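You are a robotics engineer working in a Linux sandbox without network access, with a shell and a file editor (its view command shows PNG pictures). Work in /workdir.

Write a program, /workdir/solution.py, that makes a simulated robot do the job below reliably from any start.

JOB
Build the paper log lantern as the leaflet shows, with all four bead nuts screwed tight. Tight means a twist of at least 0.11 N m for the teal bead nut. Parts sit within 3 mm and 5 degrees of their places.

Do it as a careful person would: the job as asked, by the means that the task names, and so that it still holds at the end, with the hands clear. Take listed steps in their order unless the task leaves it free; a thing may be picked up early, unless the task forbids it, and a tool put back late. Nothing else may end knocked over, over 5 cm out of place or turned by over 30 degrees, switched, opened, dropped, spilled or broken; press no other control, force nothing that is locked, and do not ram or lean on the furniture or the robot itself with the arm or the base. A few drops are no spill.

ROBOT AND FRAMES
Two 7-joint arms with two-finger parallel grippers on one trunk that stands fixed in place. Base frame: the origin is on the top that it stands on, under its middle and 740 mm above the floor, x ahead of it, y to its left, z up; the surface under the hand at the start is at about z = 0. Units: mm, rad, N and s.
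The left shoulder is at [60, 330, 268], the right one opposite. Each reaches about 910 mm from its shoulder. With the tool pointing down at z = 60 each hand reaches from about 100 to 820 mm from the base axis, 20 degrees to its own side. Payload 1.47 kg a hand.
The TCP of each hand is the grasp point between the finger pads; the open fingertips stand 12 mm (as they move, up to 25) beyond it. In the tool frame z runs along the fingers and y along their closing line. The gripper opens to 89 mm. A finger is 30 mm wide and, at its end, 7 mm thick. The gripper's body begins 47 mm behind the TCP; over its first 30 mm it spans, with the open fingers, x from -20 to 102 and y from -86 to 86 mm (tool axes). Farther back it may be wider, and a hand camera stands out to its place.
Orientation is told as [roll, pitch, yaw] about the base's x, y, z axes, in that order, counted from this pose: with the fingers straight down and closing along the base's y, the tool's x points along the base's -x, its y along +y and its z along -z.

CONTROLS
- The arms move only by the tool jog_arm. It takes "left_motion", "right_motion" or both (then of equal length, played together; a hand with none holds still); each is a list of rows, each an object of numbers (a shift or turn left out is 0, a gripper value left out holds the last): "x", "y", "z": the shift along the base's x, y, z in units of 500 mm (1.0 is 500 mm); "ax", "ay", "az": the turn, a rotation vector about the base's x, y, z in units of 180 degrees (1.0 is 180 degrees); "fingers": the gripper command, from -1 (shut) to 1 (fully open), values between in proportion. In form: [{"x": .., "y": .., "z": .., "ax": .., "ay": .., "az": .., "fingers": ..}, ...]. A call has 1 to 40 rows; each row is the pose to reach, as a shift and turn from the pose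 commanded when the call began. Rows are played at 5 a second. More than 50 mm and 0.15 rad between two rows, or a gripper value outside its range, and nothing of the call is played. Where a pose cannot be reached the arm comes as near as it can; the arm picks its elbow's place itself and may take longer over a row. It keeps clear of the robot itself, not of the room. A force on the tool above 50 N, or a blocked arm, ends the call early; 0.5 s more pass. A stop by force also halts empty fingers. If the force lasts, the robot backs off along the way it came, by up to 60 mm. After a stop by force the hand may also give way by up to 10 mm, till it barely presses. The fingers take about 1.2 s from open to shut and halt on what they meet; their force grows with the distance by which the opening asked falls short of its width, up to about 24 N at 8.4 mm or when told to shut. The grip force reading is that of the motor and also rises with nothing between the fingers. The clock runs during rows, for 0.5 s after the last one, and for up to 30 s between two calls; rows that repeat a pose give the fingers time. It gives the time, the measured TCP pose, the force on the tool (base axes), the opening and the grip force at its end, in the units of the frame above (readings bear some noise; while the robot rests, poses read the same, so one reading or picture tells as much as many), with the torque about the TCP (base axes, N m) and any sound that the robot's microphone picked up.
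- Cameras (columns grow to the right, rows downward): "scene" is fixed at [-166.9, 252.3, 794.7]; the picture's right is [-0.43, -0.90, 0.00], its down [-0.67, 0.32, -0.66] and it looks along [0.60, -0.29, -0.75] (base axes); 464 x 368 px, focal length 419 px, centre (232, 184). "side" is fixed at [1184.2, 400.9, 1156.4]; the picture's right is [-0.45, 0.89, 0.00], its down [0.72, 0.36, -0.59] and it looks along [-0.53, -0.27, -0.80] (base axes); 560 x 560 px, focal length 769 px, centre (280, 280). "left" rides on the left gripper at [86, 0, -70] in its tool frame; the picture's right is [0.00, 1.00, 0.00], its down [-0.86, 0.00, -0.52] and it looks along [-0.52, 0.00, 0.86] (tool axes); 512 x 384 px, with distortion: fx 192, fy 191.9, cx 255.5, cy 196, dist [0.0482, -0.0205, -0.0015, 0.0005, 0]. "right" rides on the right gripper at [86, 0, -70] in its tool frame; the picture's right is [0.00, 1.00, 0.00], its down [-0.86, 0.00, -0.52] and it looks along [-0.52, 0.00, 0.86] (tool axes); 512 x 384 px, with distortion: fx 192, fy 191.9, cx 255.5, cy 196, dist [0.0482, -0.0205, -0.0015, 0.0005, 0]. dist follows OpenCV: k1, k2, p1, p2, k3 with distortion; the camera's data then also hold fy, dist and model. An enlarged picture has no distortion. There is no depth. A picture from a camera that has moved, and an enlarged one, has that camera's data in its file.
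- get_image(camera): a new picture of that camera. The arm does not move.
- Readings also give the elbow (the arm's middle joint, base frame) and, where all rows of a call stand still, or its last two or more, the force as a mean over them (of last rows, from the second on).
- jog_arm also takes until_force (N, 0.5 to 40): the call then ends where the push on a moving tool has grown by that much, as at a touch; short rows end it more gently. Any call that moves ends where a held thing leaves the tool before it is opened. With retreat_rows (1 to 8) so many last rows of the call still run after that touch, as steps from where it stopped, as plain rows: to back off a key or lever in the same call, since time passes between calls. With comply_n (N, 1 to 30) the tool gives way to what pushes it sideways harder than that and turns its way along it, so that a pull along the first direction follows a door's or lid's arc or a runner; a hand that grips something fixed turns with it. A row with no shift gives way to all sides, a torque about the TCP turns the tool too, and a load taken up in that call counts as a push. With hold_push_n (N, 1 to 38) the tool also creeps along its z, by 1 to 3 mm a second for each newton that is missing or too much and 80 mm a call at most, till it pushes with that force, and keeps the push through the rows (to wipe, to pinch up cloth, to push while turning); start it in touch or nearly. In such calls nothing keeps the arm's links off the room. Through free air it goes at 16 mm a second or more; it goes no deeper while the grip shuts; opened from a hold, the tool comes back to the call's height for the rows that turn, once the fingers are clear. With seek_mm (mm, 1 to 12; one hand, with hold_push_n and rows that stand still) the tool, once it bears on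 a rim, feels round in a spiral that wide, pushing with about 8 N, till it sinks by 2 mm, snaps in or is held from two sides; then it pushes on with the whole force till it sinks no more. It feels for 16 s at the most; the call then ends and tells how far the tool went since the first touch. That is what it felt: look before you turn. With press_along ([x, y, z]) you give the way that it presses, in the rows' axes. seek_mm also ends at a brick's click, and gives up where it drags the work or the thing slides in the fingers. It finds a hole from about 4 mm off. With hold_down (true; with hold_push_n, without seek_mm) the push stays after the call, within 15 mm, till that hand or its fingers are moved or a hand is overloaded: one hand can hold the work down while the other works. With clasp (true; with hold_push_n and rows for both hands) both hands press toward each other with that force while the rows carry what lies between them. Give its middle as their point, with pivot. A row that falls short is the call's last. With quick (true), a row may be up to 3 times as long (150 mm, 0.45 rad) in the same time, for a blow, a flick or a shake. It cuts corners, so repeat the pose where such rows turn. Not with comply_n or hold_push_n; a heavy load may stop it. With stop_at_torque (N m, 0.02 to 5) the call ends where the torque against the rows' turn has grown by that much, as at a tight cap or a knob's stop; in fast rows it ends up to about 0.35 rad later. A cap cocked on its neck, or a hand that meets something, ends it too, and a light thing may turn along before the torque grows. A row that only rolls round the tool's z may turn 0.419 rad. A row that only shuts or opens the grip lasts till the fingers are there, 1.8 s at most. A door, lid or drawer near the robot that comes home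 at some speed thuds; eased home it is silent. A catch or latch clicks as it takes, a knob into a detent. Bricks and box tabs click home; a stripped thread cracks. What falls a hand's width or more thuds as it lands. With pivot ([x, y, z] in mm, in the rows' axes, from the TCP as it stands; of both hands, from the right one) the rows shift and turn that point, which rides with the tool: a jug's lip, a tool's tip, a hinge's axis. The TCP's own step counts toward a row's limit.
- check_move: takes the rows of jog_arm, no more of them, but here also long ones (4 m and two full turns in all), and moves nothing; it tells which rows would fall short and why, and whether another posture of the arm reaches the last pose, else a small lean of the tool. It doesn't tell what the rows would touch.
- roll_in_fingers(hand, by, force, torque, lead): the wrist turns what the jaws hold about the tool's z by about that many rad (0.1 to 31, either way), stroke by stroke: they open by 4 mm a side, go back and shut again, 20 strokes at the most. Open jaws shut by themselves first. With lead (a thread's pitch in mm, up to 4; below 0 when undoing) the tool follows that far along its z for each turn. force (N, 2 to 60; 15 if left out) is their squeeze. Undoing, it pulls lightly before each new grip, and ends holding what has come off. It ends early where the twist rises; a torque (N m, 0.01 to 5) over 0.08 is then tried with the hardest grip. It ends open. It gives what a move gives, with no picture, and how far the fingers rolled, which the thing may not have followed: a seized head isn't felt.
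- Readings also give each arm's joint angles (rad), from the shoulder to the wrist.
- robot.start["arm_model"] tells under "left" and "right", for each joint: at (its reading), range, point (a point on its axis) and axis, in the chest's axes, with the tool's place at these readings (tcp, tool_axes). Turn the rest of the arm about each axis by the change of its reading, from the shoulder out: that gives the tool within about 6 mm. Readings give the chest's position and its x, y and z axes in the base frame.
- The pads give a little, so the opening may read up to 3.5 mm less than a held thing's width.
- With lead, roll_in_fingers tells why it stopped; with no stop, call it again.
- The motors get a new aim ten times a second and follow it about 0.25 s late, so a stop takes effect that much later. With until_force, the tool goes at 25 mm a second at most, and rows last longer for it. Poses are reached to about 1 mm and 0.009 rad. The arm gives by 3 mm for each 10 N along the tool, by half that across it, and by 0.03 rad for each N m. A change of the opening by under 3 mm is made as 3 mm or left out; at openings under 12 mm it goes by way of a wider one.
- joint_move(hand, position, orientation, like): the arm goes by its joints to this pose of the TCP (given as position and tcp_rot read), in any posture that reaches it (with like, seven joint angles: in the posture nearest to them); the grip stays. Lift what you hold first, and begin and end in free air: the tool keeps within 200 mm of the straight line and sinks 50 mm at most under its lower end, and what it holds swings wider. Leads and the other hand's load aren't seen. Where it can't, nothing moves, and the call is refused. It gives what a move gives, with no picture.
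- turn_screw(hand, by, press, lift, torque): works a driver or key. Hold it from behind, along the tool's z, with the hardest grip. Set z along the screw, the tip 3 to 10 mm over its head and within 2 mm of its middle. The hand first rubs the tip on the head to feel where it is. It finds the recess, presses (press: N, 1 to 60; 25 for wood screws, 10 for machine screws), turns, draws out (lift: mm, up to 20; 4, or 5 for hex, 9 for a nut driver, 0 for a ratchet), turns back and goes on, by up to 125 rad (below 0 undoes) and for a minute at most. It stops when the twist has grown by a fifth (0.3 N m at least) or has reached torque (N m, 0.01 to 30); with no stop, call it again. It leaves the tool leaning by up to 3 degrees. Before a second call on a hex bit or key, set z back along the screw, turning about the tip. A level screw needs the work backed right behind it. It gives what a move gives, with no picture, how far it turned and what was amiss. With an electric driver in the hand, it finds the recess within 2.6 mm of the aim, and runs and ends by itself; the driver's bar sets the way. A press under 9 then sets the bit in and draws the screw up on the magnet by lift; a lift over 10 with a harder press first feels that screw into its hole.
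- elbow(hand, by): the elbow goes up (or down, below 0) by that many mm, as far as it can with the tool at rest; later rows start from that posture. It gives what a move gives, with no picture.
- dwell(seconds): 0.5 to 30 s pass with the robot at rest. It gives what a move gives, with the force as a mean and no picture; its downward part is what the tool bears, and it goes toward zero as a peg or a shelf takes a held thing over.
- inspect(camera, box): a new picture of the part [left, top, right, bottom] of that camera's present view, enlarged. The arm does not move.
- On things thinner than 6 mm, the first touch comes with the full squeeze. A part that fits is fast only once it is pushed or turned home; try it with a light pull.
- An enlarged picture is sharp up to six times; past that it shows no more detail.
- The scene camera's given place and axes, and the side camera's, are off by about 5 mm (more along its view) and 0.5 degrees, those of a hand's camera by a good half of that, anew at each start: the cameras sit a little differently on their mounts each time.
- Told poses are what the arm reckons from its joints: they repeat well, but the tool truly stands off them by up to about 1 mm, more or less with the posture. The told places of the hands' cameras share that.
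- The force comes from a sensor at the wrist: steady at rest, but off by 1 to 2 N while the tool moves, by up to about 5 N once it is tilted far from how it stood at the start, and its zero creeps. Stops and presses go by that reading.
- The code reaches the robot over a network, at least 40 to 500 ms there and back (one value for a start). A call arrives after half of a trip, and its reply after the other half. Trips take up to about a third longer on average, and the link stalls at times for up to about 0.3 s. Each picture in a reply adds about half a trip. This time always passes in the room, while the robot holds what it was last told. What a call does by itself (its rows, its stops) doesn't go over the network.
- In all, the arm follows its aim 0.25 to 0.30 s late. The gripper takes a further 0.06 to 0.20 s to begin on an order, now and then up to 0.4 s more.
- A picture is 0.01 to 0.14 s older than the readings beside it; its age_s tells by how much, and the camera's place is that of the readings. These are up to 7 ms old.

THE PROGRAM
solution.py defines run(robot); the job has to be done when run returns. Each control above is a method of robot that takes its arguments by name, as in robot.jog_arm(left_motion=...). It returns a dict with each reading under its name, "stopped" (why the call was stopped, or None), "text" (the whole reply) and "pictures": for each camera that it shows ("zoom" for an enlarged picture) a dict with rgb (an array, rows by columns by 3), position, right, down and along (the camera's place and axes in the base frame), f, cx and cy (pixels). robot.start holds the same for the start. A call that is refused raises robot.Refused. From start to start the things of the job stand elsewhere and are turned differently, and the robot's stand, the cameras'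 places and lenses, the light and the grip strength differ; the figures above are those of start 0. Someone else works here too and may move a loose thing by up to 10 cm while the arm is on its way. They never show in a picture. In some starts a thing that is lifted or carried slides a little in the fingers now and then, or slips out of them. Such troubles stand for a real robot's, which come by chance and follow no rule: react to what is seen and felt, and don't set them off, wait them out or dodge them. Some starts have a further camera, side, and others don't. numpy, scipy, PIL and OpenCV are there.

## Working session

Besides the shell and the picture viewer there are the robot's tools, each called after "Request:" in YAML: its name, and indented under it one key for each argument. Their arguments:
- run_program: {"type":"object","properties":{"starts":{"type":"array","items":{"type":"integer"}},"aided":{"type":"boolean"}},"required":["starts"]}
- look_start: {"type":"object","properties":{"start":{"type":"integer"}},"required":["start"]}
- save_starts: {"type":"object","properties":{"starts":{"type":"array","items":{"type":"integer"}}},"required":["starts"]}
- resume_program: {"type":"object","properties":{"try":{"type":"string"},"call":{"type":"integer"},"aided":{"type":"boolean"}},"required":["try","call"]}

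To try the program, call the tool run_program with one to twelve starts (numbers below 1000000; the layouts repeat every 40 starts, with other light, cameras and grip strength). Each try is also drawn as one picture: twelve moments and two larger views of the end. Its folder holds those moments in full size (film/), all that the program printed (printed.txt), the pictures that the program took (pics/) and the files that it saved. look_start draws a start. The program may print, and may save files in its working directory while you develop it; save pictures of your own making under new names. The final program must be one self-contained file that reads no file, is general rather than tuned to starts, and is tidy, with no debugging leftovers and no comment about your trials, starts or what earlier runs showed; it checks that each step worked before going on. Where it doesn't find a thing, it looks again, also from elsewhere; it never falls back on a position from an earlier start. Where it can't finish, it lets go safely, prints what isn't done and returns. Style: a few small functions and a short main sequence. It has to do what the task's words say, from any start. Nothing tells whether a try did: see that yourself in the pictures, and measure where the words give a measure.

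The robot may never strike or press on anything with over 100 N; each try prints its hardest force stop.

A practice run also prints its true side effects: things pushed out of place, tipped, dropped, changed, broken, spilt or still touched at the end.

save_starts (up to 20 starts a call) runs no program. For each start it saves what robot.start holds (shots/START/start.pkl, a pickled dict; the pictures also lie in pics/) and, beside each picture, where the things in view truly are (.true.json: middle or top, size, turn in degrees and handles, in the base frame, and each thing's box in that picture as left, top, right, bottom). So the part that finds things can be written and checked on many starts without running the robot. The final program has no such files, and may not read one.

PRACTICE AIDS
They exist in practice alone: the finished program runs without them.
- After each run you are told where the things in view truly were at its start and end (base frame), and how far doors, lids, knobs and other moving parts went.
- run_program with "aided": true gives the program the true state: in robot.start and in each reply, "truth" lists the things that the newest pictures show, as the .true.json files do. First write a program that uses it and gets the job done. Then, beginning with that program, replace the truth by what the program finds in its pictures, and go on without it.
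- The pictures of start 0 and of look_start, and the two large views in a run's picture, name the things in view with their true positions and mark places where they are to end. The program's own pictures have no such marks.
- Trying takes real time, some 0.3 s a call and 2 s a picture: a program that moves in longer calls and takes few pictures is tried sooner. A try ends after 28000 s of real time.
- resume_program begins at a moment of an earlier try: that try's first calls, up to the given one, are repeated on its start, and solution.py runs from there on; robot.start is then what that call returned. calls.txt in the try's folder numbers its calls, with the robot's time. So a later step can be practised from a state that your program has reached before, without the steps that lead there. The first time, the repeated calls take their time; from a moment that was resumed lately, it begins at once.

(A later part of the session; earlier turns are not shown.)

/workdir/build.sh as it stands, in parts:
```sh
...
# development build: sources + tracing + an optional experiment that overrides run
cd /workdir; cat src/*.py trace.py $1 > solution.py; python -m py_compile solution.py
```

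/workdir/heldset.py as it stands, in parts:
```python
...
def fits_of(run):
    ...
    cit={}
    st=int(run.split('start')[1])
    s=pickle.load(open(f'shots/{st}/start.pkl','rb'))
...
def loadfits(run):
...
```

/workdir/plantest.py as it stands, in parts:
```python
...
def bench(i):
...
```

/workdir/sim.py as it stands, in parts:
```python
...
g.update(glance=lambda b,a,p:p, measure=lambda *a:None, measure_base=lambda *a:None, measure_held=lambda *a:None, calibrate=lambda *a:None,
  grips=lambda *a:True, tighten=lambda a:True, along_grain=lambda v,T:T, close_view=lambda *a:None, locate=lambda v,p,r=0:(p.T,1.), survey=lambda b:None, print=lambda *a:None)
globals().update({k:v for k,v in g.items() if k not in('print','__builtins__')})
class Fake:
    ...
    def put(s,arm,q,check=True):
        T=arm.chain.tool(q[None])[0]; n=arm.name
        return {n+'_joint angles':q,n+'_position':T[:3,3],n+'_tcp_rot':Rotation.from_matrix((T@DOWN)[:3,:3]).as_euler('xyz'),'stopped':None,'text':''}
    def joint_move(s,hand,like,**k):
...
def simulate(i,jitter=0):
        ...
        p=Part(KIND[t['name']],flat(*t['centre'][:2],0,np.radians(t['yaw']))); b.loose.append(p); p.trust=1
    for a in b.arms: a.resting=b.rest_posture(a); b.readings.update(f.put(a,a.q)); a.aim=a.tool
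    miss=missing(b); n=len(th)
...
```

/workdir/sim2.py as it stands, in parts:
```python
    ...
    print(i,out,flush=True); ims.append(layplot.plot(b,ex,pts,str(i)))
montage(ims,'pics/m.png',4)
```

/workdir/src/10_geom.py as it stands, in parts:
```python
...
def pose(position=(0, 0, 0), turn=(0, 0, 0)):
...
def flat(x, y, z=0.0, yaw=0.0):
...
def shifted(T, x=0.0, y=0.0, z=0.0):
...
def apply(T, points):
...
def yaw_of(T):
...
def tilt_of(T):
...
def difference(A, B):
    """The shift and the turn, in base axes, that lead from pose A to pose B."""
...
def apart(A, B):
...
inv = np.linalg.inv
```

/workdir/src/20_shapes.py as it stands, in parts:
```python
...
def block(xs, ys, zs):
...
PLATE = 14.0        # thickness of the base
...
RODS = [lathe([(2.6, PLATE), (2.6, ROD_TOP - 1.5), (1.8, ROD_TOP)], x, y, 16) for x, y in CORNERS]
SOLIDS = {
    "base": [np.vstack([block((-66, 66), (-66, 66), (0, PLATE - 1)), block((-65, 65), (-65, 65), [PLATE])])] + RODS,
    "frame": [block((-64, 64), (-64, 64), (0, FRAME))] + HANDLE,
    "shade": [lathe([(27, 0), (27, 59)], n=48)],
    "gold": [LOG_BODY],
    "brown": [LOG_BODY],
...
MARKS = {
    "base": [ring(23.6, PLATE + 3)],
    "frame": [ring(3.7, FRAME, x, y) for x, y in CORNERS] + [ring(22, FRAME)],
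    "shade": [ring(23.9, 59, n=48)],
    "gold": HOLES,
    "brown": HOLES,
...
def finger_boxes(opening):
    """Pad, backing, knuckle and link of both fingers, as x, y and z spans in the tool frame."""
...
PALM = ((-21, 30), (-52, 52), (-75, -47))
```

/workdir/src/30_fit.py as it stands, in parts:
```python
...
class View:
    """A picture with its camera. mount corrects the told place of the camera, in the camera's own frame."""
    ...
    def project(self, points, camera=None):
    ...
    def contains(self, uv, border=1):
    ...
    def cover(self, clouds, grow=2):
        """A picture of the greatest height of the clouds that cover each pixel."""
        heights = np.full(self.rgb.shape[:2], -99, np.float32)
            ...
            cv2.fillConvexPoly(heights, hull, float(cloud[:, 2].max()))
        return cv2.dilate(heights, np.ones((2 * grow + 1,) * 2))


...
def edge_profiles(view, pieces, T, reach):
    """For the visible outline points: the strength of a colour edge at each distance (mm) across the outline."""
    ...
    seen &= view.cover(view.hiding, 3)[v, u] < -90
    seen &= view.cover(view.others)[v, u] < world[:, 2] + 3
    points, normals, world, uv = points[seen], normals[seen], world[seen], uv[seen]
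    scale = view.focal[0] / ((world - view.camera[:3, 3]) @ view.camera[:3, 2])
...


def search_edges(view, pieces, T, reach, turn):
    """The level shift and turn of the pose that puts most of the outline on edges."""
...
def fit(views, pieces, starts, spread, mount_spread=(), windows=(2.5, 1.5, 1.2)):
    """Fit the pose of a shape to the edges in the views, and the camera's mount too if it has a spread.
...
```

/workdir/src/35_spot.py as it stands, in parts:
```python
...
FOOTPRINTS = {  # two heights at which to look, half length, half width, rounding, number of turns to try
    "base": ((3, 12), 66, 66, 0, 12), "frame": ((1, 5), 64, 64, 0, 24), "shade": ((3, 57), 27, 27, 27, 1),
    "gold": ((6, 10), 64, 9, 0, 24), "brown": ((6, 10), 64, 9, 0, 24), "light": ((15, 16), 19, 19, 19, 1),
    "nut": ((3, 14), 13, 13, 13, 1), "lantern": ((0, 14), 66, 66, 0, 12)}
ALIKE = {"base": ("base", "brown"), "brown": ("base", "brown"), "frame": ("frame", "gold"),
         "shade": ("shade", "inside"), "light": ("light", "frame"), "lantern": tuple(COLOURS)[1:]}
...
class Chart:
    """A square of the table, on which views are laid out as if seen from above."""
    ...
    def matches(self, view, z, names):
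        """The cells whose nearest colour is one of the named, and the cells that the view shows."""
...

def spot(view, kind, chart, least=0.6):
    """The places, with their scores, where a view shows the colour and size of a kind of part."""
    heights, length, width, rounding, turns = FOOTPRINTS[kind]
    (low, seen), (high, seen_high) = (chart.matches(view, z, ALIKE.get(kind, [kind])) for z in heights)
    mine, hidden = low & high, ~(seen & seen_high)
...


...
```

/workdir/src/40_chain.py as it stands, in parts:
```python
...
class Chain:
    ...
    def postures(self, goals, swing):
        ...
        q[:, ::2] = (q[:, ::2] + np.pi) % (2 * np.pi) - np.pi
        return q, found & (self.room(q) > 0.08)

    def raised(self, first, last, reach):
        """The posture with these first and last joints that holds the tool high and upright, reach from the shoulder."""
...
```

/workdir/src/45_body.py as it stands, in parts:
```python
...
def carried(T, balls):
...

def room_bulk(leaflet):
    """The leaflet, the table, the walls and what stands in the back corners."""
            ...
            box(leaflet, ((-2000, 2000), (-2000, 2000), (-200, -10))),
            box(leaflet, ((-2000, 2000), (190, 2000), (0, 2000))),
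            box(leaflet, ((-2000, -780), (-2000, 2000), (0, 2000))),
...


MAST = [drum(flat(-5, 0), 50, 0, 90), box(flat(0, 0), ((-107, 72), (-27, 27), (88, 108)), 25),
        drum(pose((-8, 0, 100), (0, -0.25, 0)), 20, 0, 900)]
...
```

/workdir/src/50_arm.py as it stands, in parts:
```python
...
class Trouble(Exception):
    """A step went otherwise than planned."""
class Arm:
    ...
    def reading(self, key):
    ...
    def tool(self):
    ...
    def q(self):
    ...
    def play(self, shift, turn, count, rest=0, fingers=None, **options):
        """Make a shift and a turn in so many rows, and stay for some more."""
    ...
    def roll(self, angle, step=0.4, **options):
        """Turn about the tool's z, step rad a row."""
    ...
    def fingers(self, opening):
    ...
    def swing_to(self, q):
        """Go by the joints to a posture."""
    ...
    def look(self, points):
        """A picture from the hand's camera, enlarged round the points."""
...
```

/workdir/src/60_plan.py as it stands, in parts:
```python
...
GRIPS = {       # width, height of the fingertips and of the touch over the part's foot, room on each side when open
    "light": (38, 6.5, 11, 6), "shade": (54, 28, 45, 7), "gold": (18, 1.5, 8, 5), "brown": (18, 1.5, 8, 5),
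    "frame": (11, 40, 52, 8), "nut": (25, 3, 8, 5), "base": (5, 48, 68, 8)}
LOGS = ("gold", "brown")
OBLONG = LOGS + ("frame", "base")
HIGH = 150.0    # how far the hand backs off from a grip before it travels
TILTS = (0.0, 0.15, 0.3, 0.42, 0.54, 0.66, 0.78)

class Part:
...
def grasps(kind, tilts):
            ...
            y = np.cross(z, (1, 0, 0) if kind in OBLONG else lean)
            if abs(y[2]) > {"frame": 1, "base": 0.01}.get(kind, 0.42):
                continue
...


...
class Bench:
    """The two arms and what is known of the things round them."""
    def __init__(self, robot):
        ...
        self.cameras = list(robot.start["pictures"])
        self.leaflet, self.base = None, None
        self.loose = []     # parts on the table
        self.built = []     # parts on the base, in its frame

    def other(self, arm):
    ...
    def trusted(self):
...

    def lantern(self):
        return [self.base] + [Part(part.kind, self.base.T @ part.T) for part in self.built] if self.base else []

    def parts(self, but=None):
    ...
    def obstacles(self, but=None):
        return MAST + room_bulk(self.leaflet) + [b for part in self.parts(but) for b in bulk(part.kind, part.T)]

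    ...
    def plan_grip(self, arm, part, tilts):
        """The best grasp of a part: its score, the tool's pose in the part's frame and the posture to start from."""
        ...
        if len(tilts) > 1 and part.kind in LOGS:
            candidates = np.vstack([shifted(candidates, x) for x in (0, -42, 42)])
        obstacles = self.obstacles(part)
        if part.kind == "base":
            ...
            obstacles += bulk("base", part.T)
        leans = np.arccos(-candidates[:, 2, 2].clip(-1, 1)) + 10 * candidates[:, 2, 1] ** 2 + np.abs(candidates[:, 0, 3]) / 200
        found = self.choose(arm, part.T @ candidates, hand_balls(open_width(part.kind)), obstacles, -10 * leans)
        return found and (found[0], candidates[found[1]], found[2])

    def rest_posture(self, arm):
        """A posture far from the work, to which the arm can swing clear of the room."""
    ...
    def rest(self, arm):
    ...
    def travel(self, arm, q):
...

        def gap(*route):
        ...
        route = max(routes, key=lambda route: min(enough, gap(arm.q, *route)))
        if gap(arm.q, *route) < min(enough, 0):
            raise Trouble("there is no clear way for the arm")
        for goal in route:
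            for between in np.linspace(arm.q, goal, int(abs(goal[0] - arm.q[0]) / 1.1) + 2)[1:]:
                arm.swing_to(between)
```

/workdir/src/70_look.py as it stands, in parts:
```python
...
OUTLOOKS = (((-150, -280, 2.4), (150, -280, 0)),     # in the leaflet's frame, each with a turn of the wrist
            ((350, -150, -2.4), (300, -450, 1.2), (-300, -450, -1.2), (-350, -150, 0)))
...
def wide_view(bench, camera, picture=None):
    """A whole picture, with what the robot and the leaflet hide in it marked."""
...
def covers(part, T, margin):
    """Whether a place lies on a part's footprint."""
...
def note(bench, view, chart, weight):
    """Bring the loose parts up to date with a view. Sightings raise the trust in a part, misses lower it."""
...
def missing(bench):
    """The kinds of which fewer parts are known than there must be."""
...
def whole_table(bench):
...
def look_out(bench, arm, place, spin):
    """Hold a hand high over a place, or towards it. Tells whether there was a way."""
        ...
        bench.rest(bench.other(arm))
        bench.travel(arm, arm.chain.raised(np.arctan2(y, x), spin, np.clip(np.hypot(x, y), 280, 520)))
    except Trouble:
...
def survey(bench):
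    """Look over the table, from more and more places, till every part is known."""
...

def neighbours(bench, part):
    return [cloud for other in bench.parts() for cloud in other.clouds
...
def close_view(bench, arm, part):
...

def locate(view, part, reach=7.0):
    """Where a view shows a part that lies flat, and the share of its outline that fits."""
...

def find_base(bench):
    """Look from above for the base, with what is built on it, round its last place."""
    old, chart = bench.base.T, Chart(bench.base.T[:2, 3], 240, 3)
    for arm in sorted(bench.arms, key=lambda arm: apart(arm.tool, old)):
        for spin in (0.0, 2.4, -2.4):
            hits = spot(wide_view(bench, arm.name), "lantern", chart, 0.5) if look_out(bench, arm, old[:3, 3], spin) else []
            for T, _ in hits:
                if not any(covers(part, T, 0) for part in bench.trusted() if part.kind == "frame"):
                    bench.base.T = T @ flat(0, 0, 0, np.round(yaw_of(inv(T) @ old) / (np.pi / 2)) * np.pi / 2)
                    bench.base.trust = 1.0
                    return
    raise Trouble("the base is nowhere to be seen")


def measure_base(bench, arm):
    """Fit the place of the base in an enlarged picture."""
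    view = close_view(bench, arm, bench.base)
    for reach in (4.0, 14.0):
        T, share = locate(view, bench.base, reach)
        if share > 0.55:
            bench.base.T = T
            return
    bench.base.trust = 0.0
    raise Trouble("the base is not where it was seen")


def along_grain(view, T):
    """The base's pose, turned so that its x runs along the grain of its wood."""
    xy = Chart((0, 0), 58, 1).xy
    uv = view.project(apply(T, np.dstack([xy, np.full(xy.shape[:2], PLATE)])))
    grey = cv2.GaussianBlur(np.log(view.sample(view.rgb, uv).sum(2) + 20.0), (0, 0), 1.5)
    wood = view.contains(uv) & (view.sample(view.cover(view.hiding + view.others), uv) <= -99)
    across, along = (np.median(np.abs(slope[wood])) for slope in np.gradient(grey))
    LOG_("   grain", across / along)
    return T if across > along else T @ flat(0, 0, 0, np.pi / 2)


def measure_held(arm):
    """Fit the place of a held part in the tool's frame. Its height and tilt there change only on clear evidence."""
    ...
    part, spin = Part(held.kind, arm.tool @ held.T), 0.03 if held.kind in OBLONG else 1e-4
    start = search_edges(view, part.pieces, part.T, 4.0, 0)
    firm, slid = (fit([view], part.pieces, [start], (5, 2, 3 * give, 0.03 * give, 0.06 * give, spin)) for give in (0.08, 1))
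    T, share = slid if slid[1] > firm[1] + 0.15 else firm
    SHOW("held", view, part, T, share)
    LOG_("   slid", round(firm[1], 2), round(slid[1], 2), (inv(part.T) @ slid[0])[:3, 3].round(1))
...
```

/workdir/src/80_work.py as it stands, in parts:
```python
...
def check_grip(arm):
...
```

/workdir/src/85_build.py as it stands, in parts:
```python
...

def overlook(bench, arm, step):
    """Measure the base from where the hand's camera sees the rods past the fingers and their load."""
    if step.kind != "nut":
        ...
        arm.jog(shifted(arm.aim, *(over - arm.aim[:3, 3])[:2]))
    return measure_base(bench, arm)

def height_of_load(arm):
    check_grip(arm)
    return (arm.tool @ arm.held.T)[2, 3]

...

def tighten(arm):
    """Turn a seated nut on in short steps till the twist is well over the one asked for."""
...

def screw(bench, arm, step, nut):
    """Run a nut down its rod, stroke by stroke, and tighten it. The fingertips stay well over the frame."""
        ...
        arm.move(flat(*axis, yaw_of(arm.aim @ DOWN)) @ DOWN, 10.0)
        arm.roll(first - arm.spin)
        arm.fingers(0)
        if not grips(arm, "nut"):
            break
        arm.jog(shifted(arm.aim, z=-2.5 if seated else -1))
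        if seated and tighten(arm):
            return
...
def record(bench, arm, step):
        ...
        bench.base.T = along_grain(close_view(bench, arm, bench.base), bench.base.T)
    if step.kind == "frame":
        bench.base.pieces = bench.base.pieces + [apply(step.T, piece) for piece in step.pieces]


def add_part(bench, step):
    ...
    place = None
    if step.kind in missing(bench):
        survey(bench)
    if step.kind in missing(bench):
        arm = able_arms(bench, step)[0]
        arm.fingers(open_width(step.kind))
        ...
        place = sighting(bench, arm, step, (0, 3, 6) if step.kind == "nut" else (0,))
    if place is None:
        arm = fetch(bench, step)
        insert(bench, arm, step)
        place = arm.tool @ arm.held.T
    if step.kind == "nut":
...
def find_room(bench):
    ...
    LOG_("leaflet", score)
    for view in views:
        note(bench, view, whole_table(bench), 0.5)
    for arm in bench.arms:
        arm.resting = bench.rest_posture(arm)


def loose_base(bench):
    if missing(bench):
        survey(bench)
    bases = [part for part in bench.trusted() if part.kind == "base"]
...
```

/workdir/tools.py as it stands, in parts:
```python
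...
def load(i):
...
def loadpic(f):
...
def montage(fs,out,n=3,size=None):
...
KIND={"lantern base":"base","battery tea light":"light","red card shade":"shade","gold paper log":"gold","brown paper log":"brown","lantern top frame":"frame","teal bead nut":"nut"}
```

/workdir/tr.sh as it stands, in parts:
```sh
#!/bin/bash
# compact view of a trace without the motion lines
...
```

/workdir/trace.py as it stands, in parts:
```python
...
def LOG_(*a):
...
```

```bash
cd /workdir && cat > logreach.py <<'E'
from sim import *
import re
txt=''.join(open(f).read() for f in sorted(glob.glob('src/*.py')))
res={}
for lim in (0.42,0.3,0.22,0.12):
    G={}; exec(txt.replace('.get(kind, 0.42)',f'.get(kind, {lim})').replace('0.66, 0.78)','0.66, 0.78, 0.9, 1.0)'),G)
    for i in range(40):
        s,th=load(i); f=Fake(s); b=f.b=G['Bench'](f); b.leaflet=L[i]
        for a in b.arms: a.resting=b.rest_posture(a)
        for t in th:
            k=KIND[t['name']]
            if k not in LOGS: continue
            p=G['Part'](k,flat(*t['centre'][:2],0,np.radians(t['yaw']))); b.loose=[p]
            key=(i,tuple(t['centre'][:2]),t['yaw'])
            if key not in res and lim<0.42: continue
            if lim==0.42 and any(b.plan_grip(a,p,(0.,)) for a in b.arms): continue
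            res.setdefault(key,[]).append(int(any(b.plan_grip(a,p,G['TILTS']) for a in b.arms)))
print(len(res))
for k,v in res.items():
    if not all(v): print(k,v)
E
time python logreach.py
```

```text
62
(14, (857.0, 55.0), -101.0) [1, 0, 0, 0]
(24, (813.0, -74.0), 86.0) [1, 1, 1, 0]
(32, (820.0, 83.0), -117.0) [1, 1, 1, 0]
(36, (806.0, 5.0), -82.0) [1, 1, 1, 0]
(39, (808.0, -192.0), -85.0) [1, 1, 1, 0]
real	8m17.045s
user	7m31.693s
sys	1m30.024s
```

```bash
cd /workdir && sed -i "s/st=int(run.split('start')\[1\])/st=int(run.split('start')[1])%40/" heldset.py && python heldset.py 023_start45 023_start42 && cat > t1.py <<'E'
from heldset import *
F=loadfits('023_start45')
f=[f for f in F if f['n']==14][0]
v=f['view']; tool=f['tool']; v.hiding=[apply(tool,block(*s)) for s in finger_boxes(53)+[PALM]]
print(tool.round(2))
part=Part('shade',flat(tool[0,3],tool[1,3],140.6,np.radians(-31.4)))
res=[]
for dx in (-6,0,6):
  for dz in (-6,0,6):
    for a in (-.2,-.1,0,.1,.2):
        S=tool@pose((dx,0,dz+10),(0,a,0))@pose((0,0,-10))@inv(tool)@part.T
        T,sh=fit([v],part.pieces,[S],(5,2,5,.03,.1,1e-4),(),(4,2.5,1.5,1.2))
        D=inv(tool)@T@inv(part.T)@tool
        res.append((sh,D[:3,3].round(1),Rotation.from_matrix(D[:3,:3]).as_rotvec().round(3),T))
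res.sort(key=lambda r:-r[0])
for r in res[:8]: print(r[:3])
im=v.rgb.copy()
for u in edge_profiles(v,part.pieces,res[0][3],1.)[2]: cv2.circle(im,tuple(int(x) for x in u.round()),2,(0,255,255),-1)
g2=[f for f in F if f['n']==23][0]
montage([im,g2['view'].rgb],'pics/m.png',2)
E
python t1.py; grep -n -A14 "FETCH shade" runs/023_start45/trace.txt | head -16 | cut -c1-200
```

```text
84
82
[[ 8.5000e-01 -5.2000e-01 -0.0000e+00  3.0259e+02]
 [-5.2000e-01 -8.5000e-01  0.0000e+00  2.0466e+02]
 [-1.0000e-02 -0.0000e+00 -1.0000e+00  1.9014e+02]
 [ 0.0000e+00  0.0000e+00  0.0000e+00  1.0000e+00]]
(np.float64(0.7777777777777778), array([3. , 0.7, 2.8]), array([ 0.006, -0.032,  0.   ]))
(np.float64(0.7777777777777778), array([3. , 0.7, 2.8]), array([ 0.005, -0.032,  0.   ]))
(np.float64(0.7777777777777778), array([3. , 0.7, 2.8]), array([ 0.006, -0.032,  0.   ]))
(np.float64(0.7619047619047619), array([3. , 0.7, 2.8]), array([ 0.006, -0.031, -0.   ]))
(np.float64(0.746031746031746), array([3. , 0.7, 2.8]), array([ 0.005, -0.033,  0.   ]))
(np.float64(0.734375), array([2.9, 0.8, 2.9]), array([ 0.003, -0.034,  0.   ]))
(np.float64(0.7166666666666667), array([ 3.4, -0. ,  2.8]), array([-0.016, -0.045, -0.002]))
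(np.float64(0.7076923076923077), array([2.2, 1.3, 5.5]), array([ 0.008, -0.044,  0.   ]))
54:FETCH shade left [274.87522148 -56.82844479] 1
55-  [119.3] l jog_arm 2 rows to [0. 0. 0.] f=None  ->  p=[301.9, 203.3, 189.7] r=[-0.003, -0.007, 2.866] F=[0.2, 0.1, 0.0] M=[-0.02, 0.04, 0.01] w=68.8/0.1 
56-  [121.4] l joint_move   ->  p=[274.5, -57.2, 199.5] r=[0.0, -0.005, 2.091] F=[0.1, 0.0, 0.1] M=[-0.01, 0.02, 0.01] w=68.8/0.1 
57-  [123.9] l jog_arm 4 rows to [  3.  -3. -80.] f=None  ->  p=[277.8, -59.8, 119.1] r=[0.002, -0.004, 2.094] F=[0.2, 0.1, 0.5] M=[-0.02, 0.05, 0.01] w=68.8/0.1 
58-  #12 locate shade share=0.96 at [276.  -59.7   0. ] yaw=-0.0 moved [-1.88  0.16  0.  ] [-0.  0. -0.]
59-  [125.2] l jog_arm 2 rows to [ -1.9   0.2 -30. ] f=None  ->  p=[276.3, -59.4, 89.5] r=[0.002, -0.005, 2.093] F=[0.1, -0.1, 0.3] M=[0.01, 0.03, 0.01] w=68.8/0.0 
60-  [127.8] l jog_arm 10 rows to [  0.   0. -40.] f=None {'until_force': 5} ->  p=[276.6, -59.4, 49.7] r=[0.0, -0.004, 2.094] F=[0.0, -0.2, 0.3] M=[0.02, 0.01, 0.01] w=68.8/0.0 
61-  [129.2] l jog_arm 2 rows to [0. 0. 0.] f=None  ->  p=[276.5, -59.3, 49.6] r=[0.0, -0.004, 2.094] F=[-0.1, 0.0, -0.1] M=[0.0, 0.0, 0.01] w=53.3/8.6 
62-  [132.0] l jog_arm 11 rows to [  0.   0. 150.] f=None  ->  p=[276.2, -59.8, 200.2] r=[0.002, 0.0, 2.092] F=[0.1, -0.3, -0.1] M=[0.04, 0.02, 0.01] w=53.3/8.2 
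63-  [134.0] l joint_move   ->  p=[302.4, 203.8, 190.1] r=[0.002, 0.0, 2.594] F=[0.3, -0.2, -0.2] M=[0.03, 0.05, 0.0] w=52.7/8.1 
64-  [134.8] l jog_arm 1 rows to [-0. -0.  0.] f=None  ->  p=[302.7, 203.5, 190.2] r=[0.0, -0.003, 2.594] F=[0.0, -0.1, -0.2] M=[0.02, 0.02, 0.01] w=52.7/8.3 
65-  #13 locate base share=0.88 at [302.7 203.1  -0. ] yaw=58.7 moved [-0.23  0.29 -0.  ] [0. 0. 0.]
66-  #14 held shade share=0.60 at [307.6 200.3 140.4] yaw=-31.4 moved [ 6.   -0.17 -0.21] [-0.  -0.2  0. ]
67-   slid 0.6 0.73 [ 4.7 -0.5 -1. ]
68-  [136.1] l jog_arm 1 rows to [-5.3  3.1  0.2] f=None  ->  p=[298.4, 206.7, 190.3] r=[0.0, -0.001, 2.594] F=[0.0, -0.1, -0.3] M=[0.02, 0.01, 0.01] w=52.7/8.5 
--
```

View /workdir/pics/m.png

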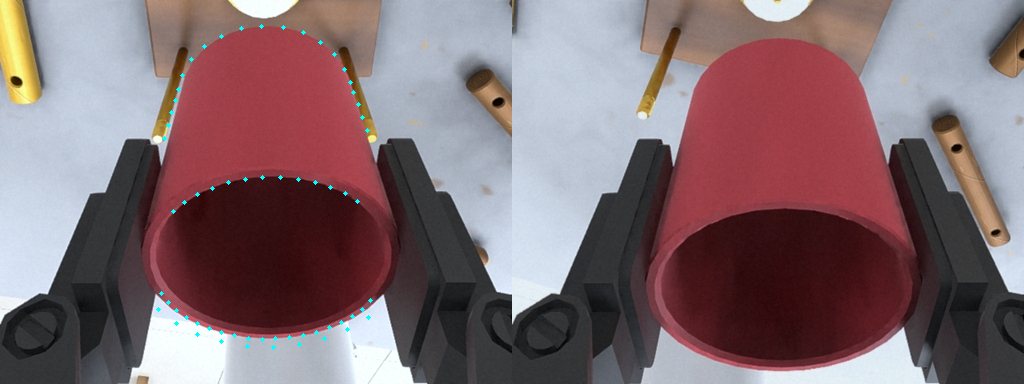

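```bash
cd /workdir && python heldset.py 023_start41 023_start43 023_start44 023_start46 023_start48 023_start54 && cat > t2.py <<'E'
from heldset import *
import time
for run in ['023_start45','023_start42','023_start41','023_start43','023_start44','023_start46','023_start48','023_start54']:
  tr=open(f'runs/{run}/trace.txt').read(); out=run
  for f in loadfits(run):
    if f['tag']!='held': continue
    v=f['view']; tool=f['tool']; k=f['kind']
    v.hiding=[apply(tool,block(*s)) for s in finger_boxes(GRIPS[k][0]-.3)+[PALM]]
    d=np.array(re.search(r'#%d held.*moved \[(.*?)\]'%f['n'],tr)[1].split(),float)
    part=Part(k,f['T']@pose(-d)); spin=0.03 if k in OBLONG else 1e-4
    fits=[]
    for sink,give in ((0,.08),(0,1),(4,1),(8,1),(12,1)):
        start=search_edges(v,part.pieces,shifted(part.T,z=-sink),4.0,0)
        fits.append(fit([v],part.pieces,[start],(5,2,3*give,.03*give,.06*give,spin)))
    b=int(np.argmax([s for _,s in fits]))
    if fits[b][1]>fits[0][1]+.09 or fits[0][1]<.7:
        D=inv(tool)@fits[b][0]@inv(part.T)@tool
        print(run[9:],f['n'],k,[round(s,2) for _,s in fits],((fits[b][0]-part.T)[:3,3]@tool[:3,:3]).round(1),round(tilt_of(fits[b][0]),3))
E
time python t2.py | sed 's/np.float64//g'
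```

```text
125
103
99
86
84
55
45 14 shade [(0.6), (0.68), (0.67), (0.88), (0.61)] [-0.6  0.2  6. ] 0.015
45 16 shade [(0.7), (0.68), (0.73), (0.8), (0.37)] [-5.5 -0.3  5.9] 0.01
45 18 shade [(0.58), (0.66), (0.75), (0.79), (0.5)] [-5.2  0.   7.9] 0.005
45 20 shade [(0.37), (0.52), (0.73), (0.46), (0.38)] [-4.2  0.8  4.8] 0.072
42 33 brown [(0.8), (0.97), (0.65), (0.66), (0.49)] [-0.1 -0.7  0.4] 0.002
42 38 brown [(0.78), (0.9), (0.67), (0.66), (0.47)] [ 1.6 -0.8 -0.6] 0.018
42 55 brown [(0.76), (0.86), (0.79), (0.65), (0.52)] [ 0.5 -0.3  0.7] 0.001
42 60 brown [(0.79), (0.89), (0.67), (0.65), (0.45)] [ 0.3 -0.6 -0.4] 0.02
42 70 nut [(0.67), (0.93), (0.85), (0.61), (0.49)] [ 1.9 -1.1 -2. ] 0.014
43 45 gold [(0.85), (0.96), (0.78), (0.63), (0.67)] [0.4 0.8 0.5] 0.004
43 78 nut [(0.87), (1.0), (0.93), (0.62), (0.43)] [ 0.3  0.  -0.6] 0.009
46 72 nut [(0.83), (0.93), (0.83), (0.35), (0.29)] [ 0.4 -0.8 -0.8] 0.005
real	0m38.839s
user	0m34.898s
sys	0m4.112s
```

```bash
cd /workdir && cp -r src src_023 && python - <<'E'
import re
def sub(f,a,b,n=1):
    s=open('src/'+f).read(); assert a in s,(f,a); open('src/'+f,'w').write(s.replace(a,b) if n==0 else s.replace(a,b,n))
# own pieces hide each other
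sub('30_fit.py','''        """A picture of the greatest height of the clouds that cover each pixel."""''','''        """A picture of the greatest height of the clouds that cover each pixel, grown or shrunk by some pixels."""''')
sub('30_fit.py','''        return cv2.dilate(heights, np.ones((2 * grow + 1,) * 2))''','''        return (cv2.dilate if grow > 0 else cv2.erode)(heights, np.ones((2 * abs(grow) + 1,) * 2))''')
sub('30_fit.py','''    seen &= view.cover(view.others)[v, u] < world[:, 2] + 3
''','''    for clouds, grow in ((view.others, 2), ([apply(T, piece) for piece in pieces], -3)):
        seen &= view.cover(clouds, grow)[v, u] < world[:, 2] + 3
''')
# spotting at given heights
sub('35_spot.py','''def spot(view, kind, chart, least=0.6):
    """The places, with their scores, where a view shows the colour and size of a kind of part."""
    heights, length, width, rounding, turns = FOOTPRINTS[kind]
    (low, seen), (high, seen_high) = (chart.matches(view, z, ALIKE.get(kind, [kind])) for z in heights)''','''def spot(view, kind, chart, least=0.6, heights=None):
    """The places, with their scores, where a view shows the colour and size of a kind of part."""
    own_heights, length, width, rounding, turns = FOOTPRINTS[kind]
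    (low, seen), (high, seen_high) = (chart.matches(view, z, ALIKE.get(kind, [kind])) for z in heights or own_heights)''')
# wall
sub('45_body.py','def room_bulk(leaflet):','def room_bulk(leaflet, wall):')
sub('45_body.py','(190, 2000), (0, 2000)','(wall, 2000), (0, 2000)')
sub('60_plan.py','MAST + room_bulk(self.leaflet)','self.room',0)
sub('60_plan.py','''        self.leaflet, self.base = None, None
''','''        self.leaflet, self.base = None, None
        self.room = []      # obstacles that stay
''')
sub('85_build.py','''    for view in views:
        note(bench, view, whole_table(bench), 0.5)
''','''    for view in views:
        note(bench, view, whole_table(bench), 0.5)
    furnish(bench)


def furnish(bench):
    balls = carried(inv(bench.leaflet), np.vstack([arm.balls(arm.q) for arm in bench.arms]))
    bench.room = MAST + room_bulk(bench.leaflet, wall=max(190, (balls[:, 1] + balls[:, 3]).max() + 18))
''')
sub('60_plan.py','''        if gap(arm.q, *route) < min(enough, 0):
            raise Trouble("there is no clear way for the arm")
        for goal in route:
            for between in np.linspace(arm.q, goal, int(abs(goal[0] - arm.q[0]) / 1.1) + 2)[1:]:
                arm.swing_to(between)
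''','''        if gap(arm.q, *route) < min(-4, gap(arm.q, arm.q) - 2):
            raise Trouble("there is no clear way for the arm")
        for goal in route:
            length = np.linalg.norm(difference(arm.tool, arm.chain.tool(goal[None])[0])[0])
            stages = max(abs(goal[0] - arm.q[0]) / 1.1, length / STRIDE if arm.held else 0)
            for between in np.linspace(arm.q, goal, int(stages) + 2)[1:]:
                arm.swing_to(between)
''')
sub('60_plan.py','''TILTS = (''','''STRIDE = 120.0  # a load is carried in stages of this length, which keeps it slow
TILTS = (''')
sub('70_look.py','''arm.chain.raised(np.arctan2(y, x), spin,''','''arm.chain.raised(np.arctan2(y, x) * arm.chain.signs[0], spin,''')
# log grasps
sub('60_plan.py','.get(kind, 0.42)','.get(kind, 0.22)')
sub('60_plan.py','''            candidates = np.vstack([shifted(candidates, x) for x in (0, -42, 42)])
''','''            candidates = np.vstack([flat(x, 0, 0, skew) @ candidates for x in (0, -42, 42) for skew in (0, -0.3, 0.3)])
''')
sub('60_plan.py','''        leans = np.arccos(-candidates[:, 2, 2].clip(-1, 1)) + 10 * candidates[:, 2, 1] ** 2 + np.abs(candidates[:, 0, 3]) / 200
''','''        leans = np.arccos(-candidates[:, 2, 2].clip(-1, 1)) + 10 * candidates[:, 2, 1] ** 2
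        if part.kind in LOGS:
            leans += np.abs(candidates[:, 0, 3]) / 200 + 2 * np.abs(candidates[:, 0, 1])
''')
sub('60_plan.py','0.66, 0.78)','0.66, 0.78, 0.9)')
# held fit
sub('70_look.py','''    start = search_edges(view, part.pieces, part.T, 4.0, 0)
    firm, slid = (fit([view], part.pieces, [start], (5, 2, 3 * give, 0.03 * give, 0.06 * give, spin)) for give in (0.08, 1))
    T, share = slid if slid[1] > firm[1] + 0.15 else firm
''','''    firm, *slid = (fit([view], part.pieces, [search_edges(view, part.pieces, shifted(part.T, z=-sink), 4.0, 0)],
                       (5, 2, 3 * give, 0.03 * give, 0.06 * give, spin))
                   for sink, give in ((0, 0.08), (0, 1), (3, 1), (6, 1), (9, 1), (12, 1)))
    slid = max(slid, key=lambda found: found[1])
    T, share = slid if slid[1] > firm[1] + 0.15 else firm
''')
s=open('src/70_look.py').read()
a=s.index('def find_base'); b=s.index('def along_grain')
s=s[:a]+'''def find_base(bench):
    """Look from above for the base, with what is built on it, round its last place."""
    old, chart = bench.base.T, Chart(bench.base.T[:2, 3], 240, 3)
    top = max([PLATE] + [part.T[2, 3] + 8 for part in bench.built if part.kind in OBLONG])
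    for arm in sorted(bench.arms, key=lambda arm: apart(arm.tool, old)):
        for spin in (0.0, 2.4, -2.4):
            if not look_out(bench, arm, old[:3, 3], spin):
                continue
            for T, score in spot(wide_view(bench, arm.name), "lantern", chart, 0.5, (5, top)):
                LOG_("   lantern", T[:2, 3].round(), round(np.degrees(yaw_of(T))), score)
                if not any(covers(part, T, 0) for part in bench.trusted() if part.kind == "frame"):
                    bench.base.T = T @ flat(0, 0, 0, np.round(yaw_of(inv(T) @ old) / (np.pi / 2)) * np.pi / 2)
                    bench.base.trust = 1.0
                    return
    raise Trouble("the base is nowhere to be seen")


def measure_base(bench, arm, built):
    """Fit the place of the base in an enlarged picture. The frame and the nuts count as its own, the rest hides it."""
    base = Part("base", bench.base.T)
    view = close_view(bench, arm, base)
    view.others = [cloud for part in built if part.kind not in ("frame", "nut")
                   for cloud in Part(part.kind, base.T @ part.T).clouds]
    low = max([PLATE] + [part.T[2, 3] for part in built if part.kind in OBLONG])
    base.pieces = SOLIDS["base"][:1] + MARKS["base"] + [np.maximum(rod, (-99, -99, low)) for rod in RODS]
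    base.pieces += [apply(part.T, piece) for part in built if part.kind in ("frame", "nut")
                    for piece in SOLIDS[part.kind] + MARKS[part.kind][4:]]
    for reach, yaw in ((4.0, 0.0), (12.0, 0.0), (12.0, -0.2), (12.0, 0.2)):
        base.T = bench.base.T @ flat(0, 0, 0, yaw)
        T, share = locate(view, base, reach)
        if share > 0.5:
            bench.base.T = T
            return
    bench.base.trust = 0.0
    raise Trouble("the base is not where it was seen")


'''+s[b:]
open('src/70_look.py','w').write(s)
sub('85_build.py','''def overlook(bench, arm, step):''','''def overlook(bench, arm, step, built):''')
sub('85_build.py','''    return measure_base(bench, arm)''','''    measure_base(bench, arm, built)''')
sub('85_build.py','''        check_grip(arm)
        overlook(bench, arm, step)''','''        check_grip(arm)
        overlook(bench, arm, step, bench.built)''')
sub('85_build.py','''    overlook(bench, arm, step)
    fits = []''','''    overlook(bench, arm, step, bench.built + [step] * (step.kind in LOGS))
    fits = []''')
sub('85_build.py','''    if step.kind == "frame":
        bench.base.pieces = bench.base.pieces + [apply(step.T, piece) for piece in step.pieces]
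''','')
E
grep -n "def sighting" -A12 src/85_build.py
```

```text
96:def sighting(bench, arm, step, rises=(0,)):
97-    """Where the hand's camera shows the part of a step in its place, or so much higher; None if it does not."""
98-    overlook(bench, arm, step, bench.built + [step] * (step.kind in LOGS))
99-    fits = []
100-    for rise in rises:
101-        part = Part(step.kind, shifted(bench.base.T @ step.T, z=rise))
102-        T, share = locate(close_view(bench, arm, part), part, 2.5)
103-        LOG_("   CONFIRM", step.kind, rise, round(share, 2), round(apart(T, part.T), 1))
104-        fits += [(share, T)] * int(share > 0.45 and apart(T, part.T) < 3.5)
105-    return max(fits, key=lambda fit: fit[0])[1] if fits else None
106-
107-
108-def press_home(bench, arm, step):
```

```bash
cd /workdir && python - <<'E'
def sub(f,a,b,n=1):
    s=open('src/'+f).read(); assert a in s,(f,a); open('src/'+f,'w').write(s.replace(a,b) if n==0 else s.replace(a,b,n))
s=open('src/70_look.py').read()
a=s.index('def neighbours'); b=s.index('def locate')
s=s[:a]+'''def close_view(arm, part, others):
    """An enlarged picture of a part, with what the hand's load and the other parts hide in it marked."""
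    view = arm.look(np.vstack(part.clouds))
    view.hiding += Part(arm.held.kind, arm.tool @ arm.held.T).clouds if arm.held else []
    view.others = [cloud for other in others if other is not part and apart(other.T, part.T) < 250
                   for cloud in other.clouds]
    return view


'''+s[b:]
a=s.index('def measure_base'); b=s.index('    for reach, yaw in ((4.0')
s=s[:a]+'''def measure_base(bench, arm, doubtful=()):
    """Fit the place of the base in an enlarged picture. The frame and the nuts count as its own; the other parts,
    and those that may or may not be on it, only hide it."""
    base, own = Part("base", bench.base.T), [part for part in bench.built if part.kind in ("frame", "nut")]
    stack = bench.built + list(doubtful)
    low = max([PLATE] + [part.T[2, 3] for part in stack if part.kind in OBLONG])
    view = close_view(arm, base, bench.loose + [bench.placed(part) for part in stack if part not in own])
    base.pieces = SOLIDS["base"][:1] + MARKS["base"] + [np.maximum(rod, (-99, -99, low)) for rod in RODS]
    base.pieces += [apply(part.T, piece) for part in own for piece in SOLIDS[part.kind] + MARKS[part.kind][4:]]
'''+s[b:]
s=s.replace('close_view(bench, arm, part)','close_view(arm, part, bench.parts())')
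open('src/70_look.py','w').write(s)
sub('60_plan.py','''    def lantern(self):
        return [self.base] + [Part(part.kind, self.base.T @ part.T) for part in self.built] if self.base else []
''','''    def placed(self, step):
        return Part(step.kind, self.base.T @ step.T)

    def lantern(self):
        return [self.base] + [self.placed(step) for step in self.built] if self.base else []
''')
sub('85_build.py','def overlook(bench, arm, step, built):','def overlook(bench, arm, step):')
sub('85_build.py','measure_base(bench, arm, built)','measure_base(bench, arm, [] if arm.held else [step])')
sub('85_build.py','overlook(bench, arm, step, bench.built)','overlook(bench, arm, step)')
sub('85_build.py','overlook(bench, arm, step, bench.built + [step] * (step.kind in LOGS))','overlook(bench, arm, step)')
sub('85_build.py','close_view(bench, arm, part)','close_view(arm, part, bench.parts())')
sub('85_build.py','close_view(bench, arm, bench.base)','close_view(arm, bench.base, bench.parts())')
s=open('src/85_build.py').read()
a=s.index('def tighten'); b=s.index('def screw')
s=s[:a]+'''def tighten(arm, idle):
    """Turn a seated nut on in short steps till it has twice borne a twist well over the one asked for.
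    The hand bears down more and more, so that the lantern does not turn along."""
    twists = [0.0, 0.0]
    while len(twists) < 10 and np.mean(sorted(twists)[-2:]) < 0.175:
        arm.play(np.array([0, 0, -0.5]), arm.aim[:3, 2] * 0.12, 2)
        twists.append(arm.reading("moment")[2] - idle)
    LOG_("   twists", round(idle, 2), arm.reading("contact_force")[2], np.round(twists[2:], 2).tolist())
    return np.mean(sorted(twists)[-2:]) > 0.14


'''+s[b:]
s=s.replace('''        arm.roll(first - arm.spin)
        arm.fingers(0)''','''        arm.roll(first - arm.spin)
        idle = arm.reading("moment")[2]
        arm.fingers(0)''').replace('seated and tighten(arm)','seated and tighten(arm, idle)')
s=s.replace('''    if step.kind in missing(bench):
        survey(bench)
    if step.kind in missing(bench):
        arm = able_arms''','''    if step.kind in missing(bench):
        arm = able_arms''').replace('''    if place is None:
        arm = fetch''','''    if place is None:
        if step.kind in missing(bench):
            survey(bench)
        arm = fetch''')
open('src/85_build.py','w').write(s)
s=open('sim.py').read()
s=s.replace("for a in b.arms: a.resting=b.rest_posture(a); b.readings","furnish(b)\n    for a in b.arms: b.readings").replace("tighten=lambda a:True","tighten=lambda *a:True").replace("'stopped':None,'text':''}","'stopped':None,'text':'',n+'_moment':np.zeros(3)}")
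open('sim.py','w').write(s)
E
cat > restgap.py <<'E'
from sim import *
for i in range(40):
    s,th=load(i); f=Fake(s); b=f.b=Bench(f); b.leaflet=L[i]; furnish(b); out=''
    for a in b.arms:
        try: b.rest(a)
        except Trouble as t: out+=f' {a.name} cannot rest'
    for a in b.arms:
        n=0
        for x,y,spin in OUTLOOKS[0]+OUTLOOKS[1]:
            n+=look_out(b,a,(b.leaflet@flat(x,y))[:3,3],spin)
        try: b.rest(a)
        except Trouble as t: out+=f' {a.name} cannot rest again'
        out+=f' {n}'
    print(i,out,end=' |',flush=True)
E
time python restgap.py
```

```text
0  6 5 |1  6 5 |2  6 6 |3  6 4 |4  6 4 |5  5 5 |6  6 5 |7  6 5 |8  5 5 |9  5 6 |10  6 4 |11  5 5 |12  6 4 |13  6 4 |14  6 5 |15  6 4 |16  6 4 |17  6 4 |18  6 5 |19  6 4 |20  6 4 |21  5 6 |22  6 5 |23  6 5 |24  6 4 |25  6 4 |26  6 5 |27  6 4 |28  6 5 |29  6 5 |30  6 4 |31  5 5 |32  6 5 |33  5 5 |34  6 4 |35  6 4 |36  6 5 |37  5 5 |38  6 5 |39  6 4 |
real	2m51.068s
user	2m43.356s
sys	0m7.708s
```

```bash
cd /workdir && cat > t3.py <<'E'
from heldset import *
for run,B,top,lo,hi in (('023_start48',flat(266.4,-145.3,0,np.radians(88.3)),86,.55,1),('023_start41',flat(425.4,646.3,0,np.radians(150)),70,.25,.45),('023_start42',flat(423,-715,0,np.radians(-40)),86,.55,1),('023_start54',flat(518,110,0,0),54,.85,1)):
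    fs=sorted(glob.glob(f'runs/{run}/pics/*.png')); fs=[f for f in fs[int(lo*len(fs)):int(hi*len(fs))] if f.endswith(('left.png','right.png'))]
    print(run,len(fs)); n=0
    for f in fs:
        v=View(loadpic(f)); 
        uv=v.project(B[None,:3,3])[0]
        if not v.contains(uv,90) or v.told[2,3]<400 or uv[1]>250: continue
        n+=1
        if n>7: break
        hits=spot(v,'lantern',Chart(B[:2,3],240,3),.5,(5,top))
        print('  ',f[-14:],uv.round(),[((T-B)[:2,3].round().tolist(),round((np.degrees(yaw_of(inv(B)@T))+45)%90-45),round(float(s),2)) for T,s in hits])
E
python t3.py; ./tr.sh 023_start54 | tail -5
```

```text
023_start48 78
   s/580_left.png [419. 220.] [([6.0, -6.0], 2, 0.85)]
   /586_right.png [313. 237.] [([-30.0, 0.0], -6, 0.6)]
   /592_right.png [279. 208.] [([6.0, 3.0], 2, 0.76)]
   /615_right.png [255. 122.] [([6.0, 3.0], 2, 0.91)]
   s/621_left.png [403. 249.] [([6.0, -6.0], 2, 0.82)]
   /633_right.png [206. 135.] [([6.0, -3.0], 2, 0.91)]
   s/646_left.png [419. 220.] [([9.0, -6.0], 2, 0.85)]
023_start41 42
   /1182_left.png [411. 206.] [([-6.0, 6.0], 0, 0.72)]
   1193_right.png [127. 227.] [([-3.0, -6.0], 0, 0.7)]
   /1202_left.png [265. 235.] [([-9.0, -3.0], 7, 0.67)]
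   /1208_left.png [102. 210.] [([-12.0, -9.0], 7, 0.58)]
   /1236_left.png [410. 206.] [([-6.0, 6.0], 0, 0.72)]
   1247_right.png [126. 227.] [([-6.0, -9.0], 0, 0.69)]
   /1256_left.png [265. 235.] [([-9.0, -3.0], 7, 0.67)]
023_start42 48
   /511_right.png [255. 116.] [([6.0, 6.0], -5, 0.93)]
   /526_right.png [417.  98.] [([9.0, 9.0], -5, 0.93)]
   /536_right.png [139. 176.] [([6.0, 15.0], -5, 0.86)]
   /557_right.png [256. 111.] [([6.0, 6.0], -5, 0.93)]
   /572_right.png [416.  99.] [([9.0, 12.0], -5, 0.93)]
   /582_right.png [139. 177.] [([6.0, 15.0], -5, 0.87)]
   /602_right.png [259. 113.] [([6.0, 6.0], -5, 0.92)]
023_start54 9
   s/385_left.png [415. 214.] [([0.0, 3.0], 0, 0.8)]
   /390_right.png [265. 182.] [([3.0, -9.0], -8, 0.78), ([159.0, 177.0], 0, 0.53)]
   slid 0.97 0.98 [ 0.3  0.2 -0. ]
   seat gold -0.93
  #54 L base 0.53 at [518.8 109.8   0. ] yaw=87.1 d[-0.07 -0.36  0.  ] [-0.   0.  -0.1]
  #55 L base 0.53 at [518.8 109.8   0. ] yaw=87.1 d[-0.07 -0.36  0.  ] [-0.   0.  -0.1]
TROUBLE the base is not where it was seen
```

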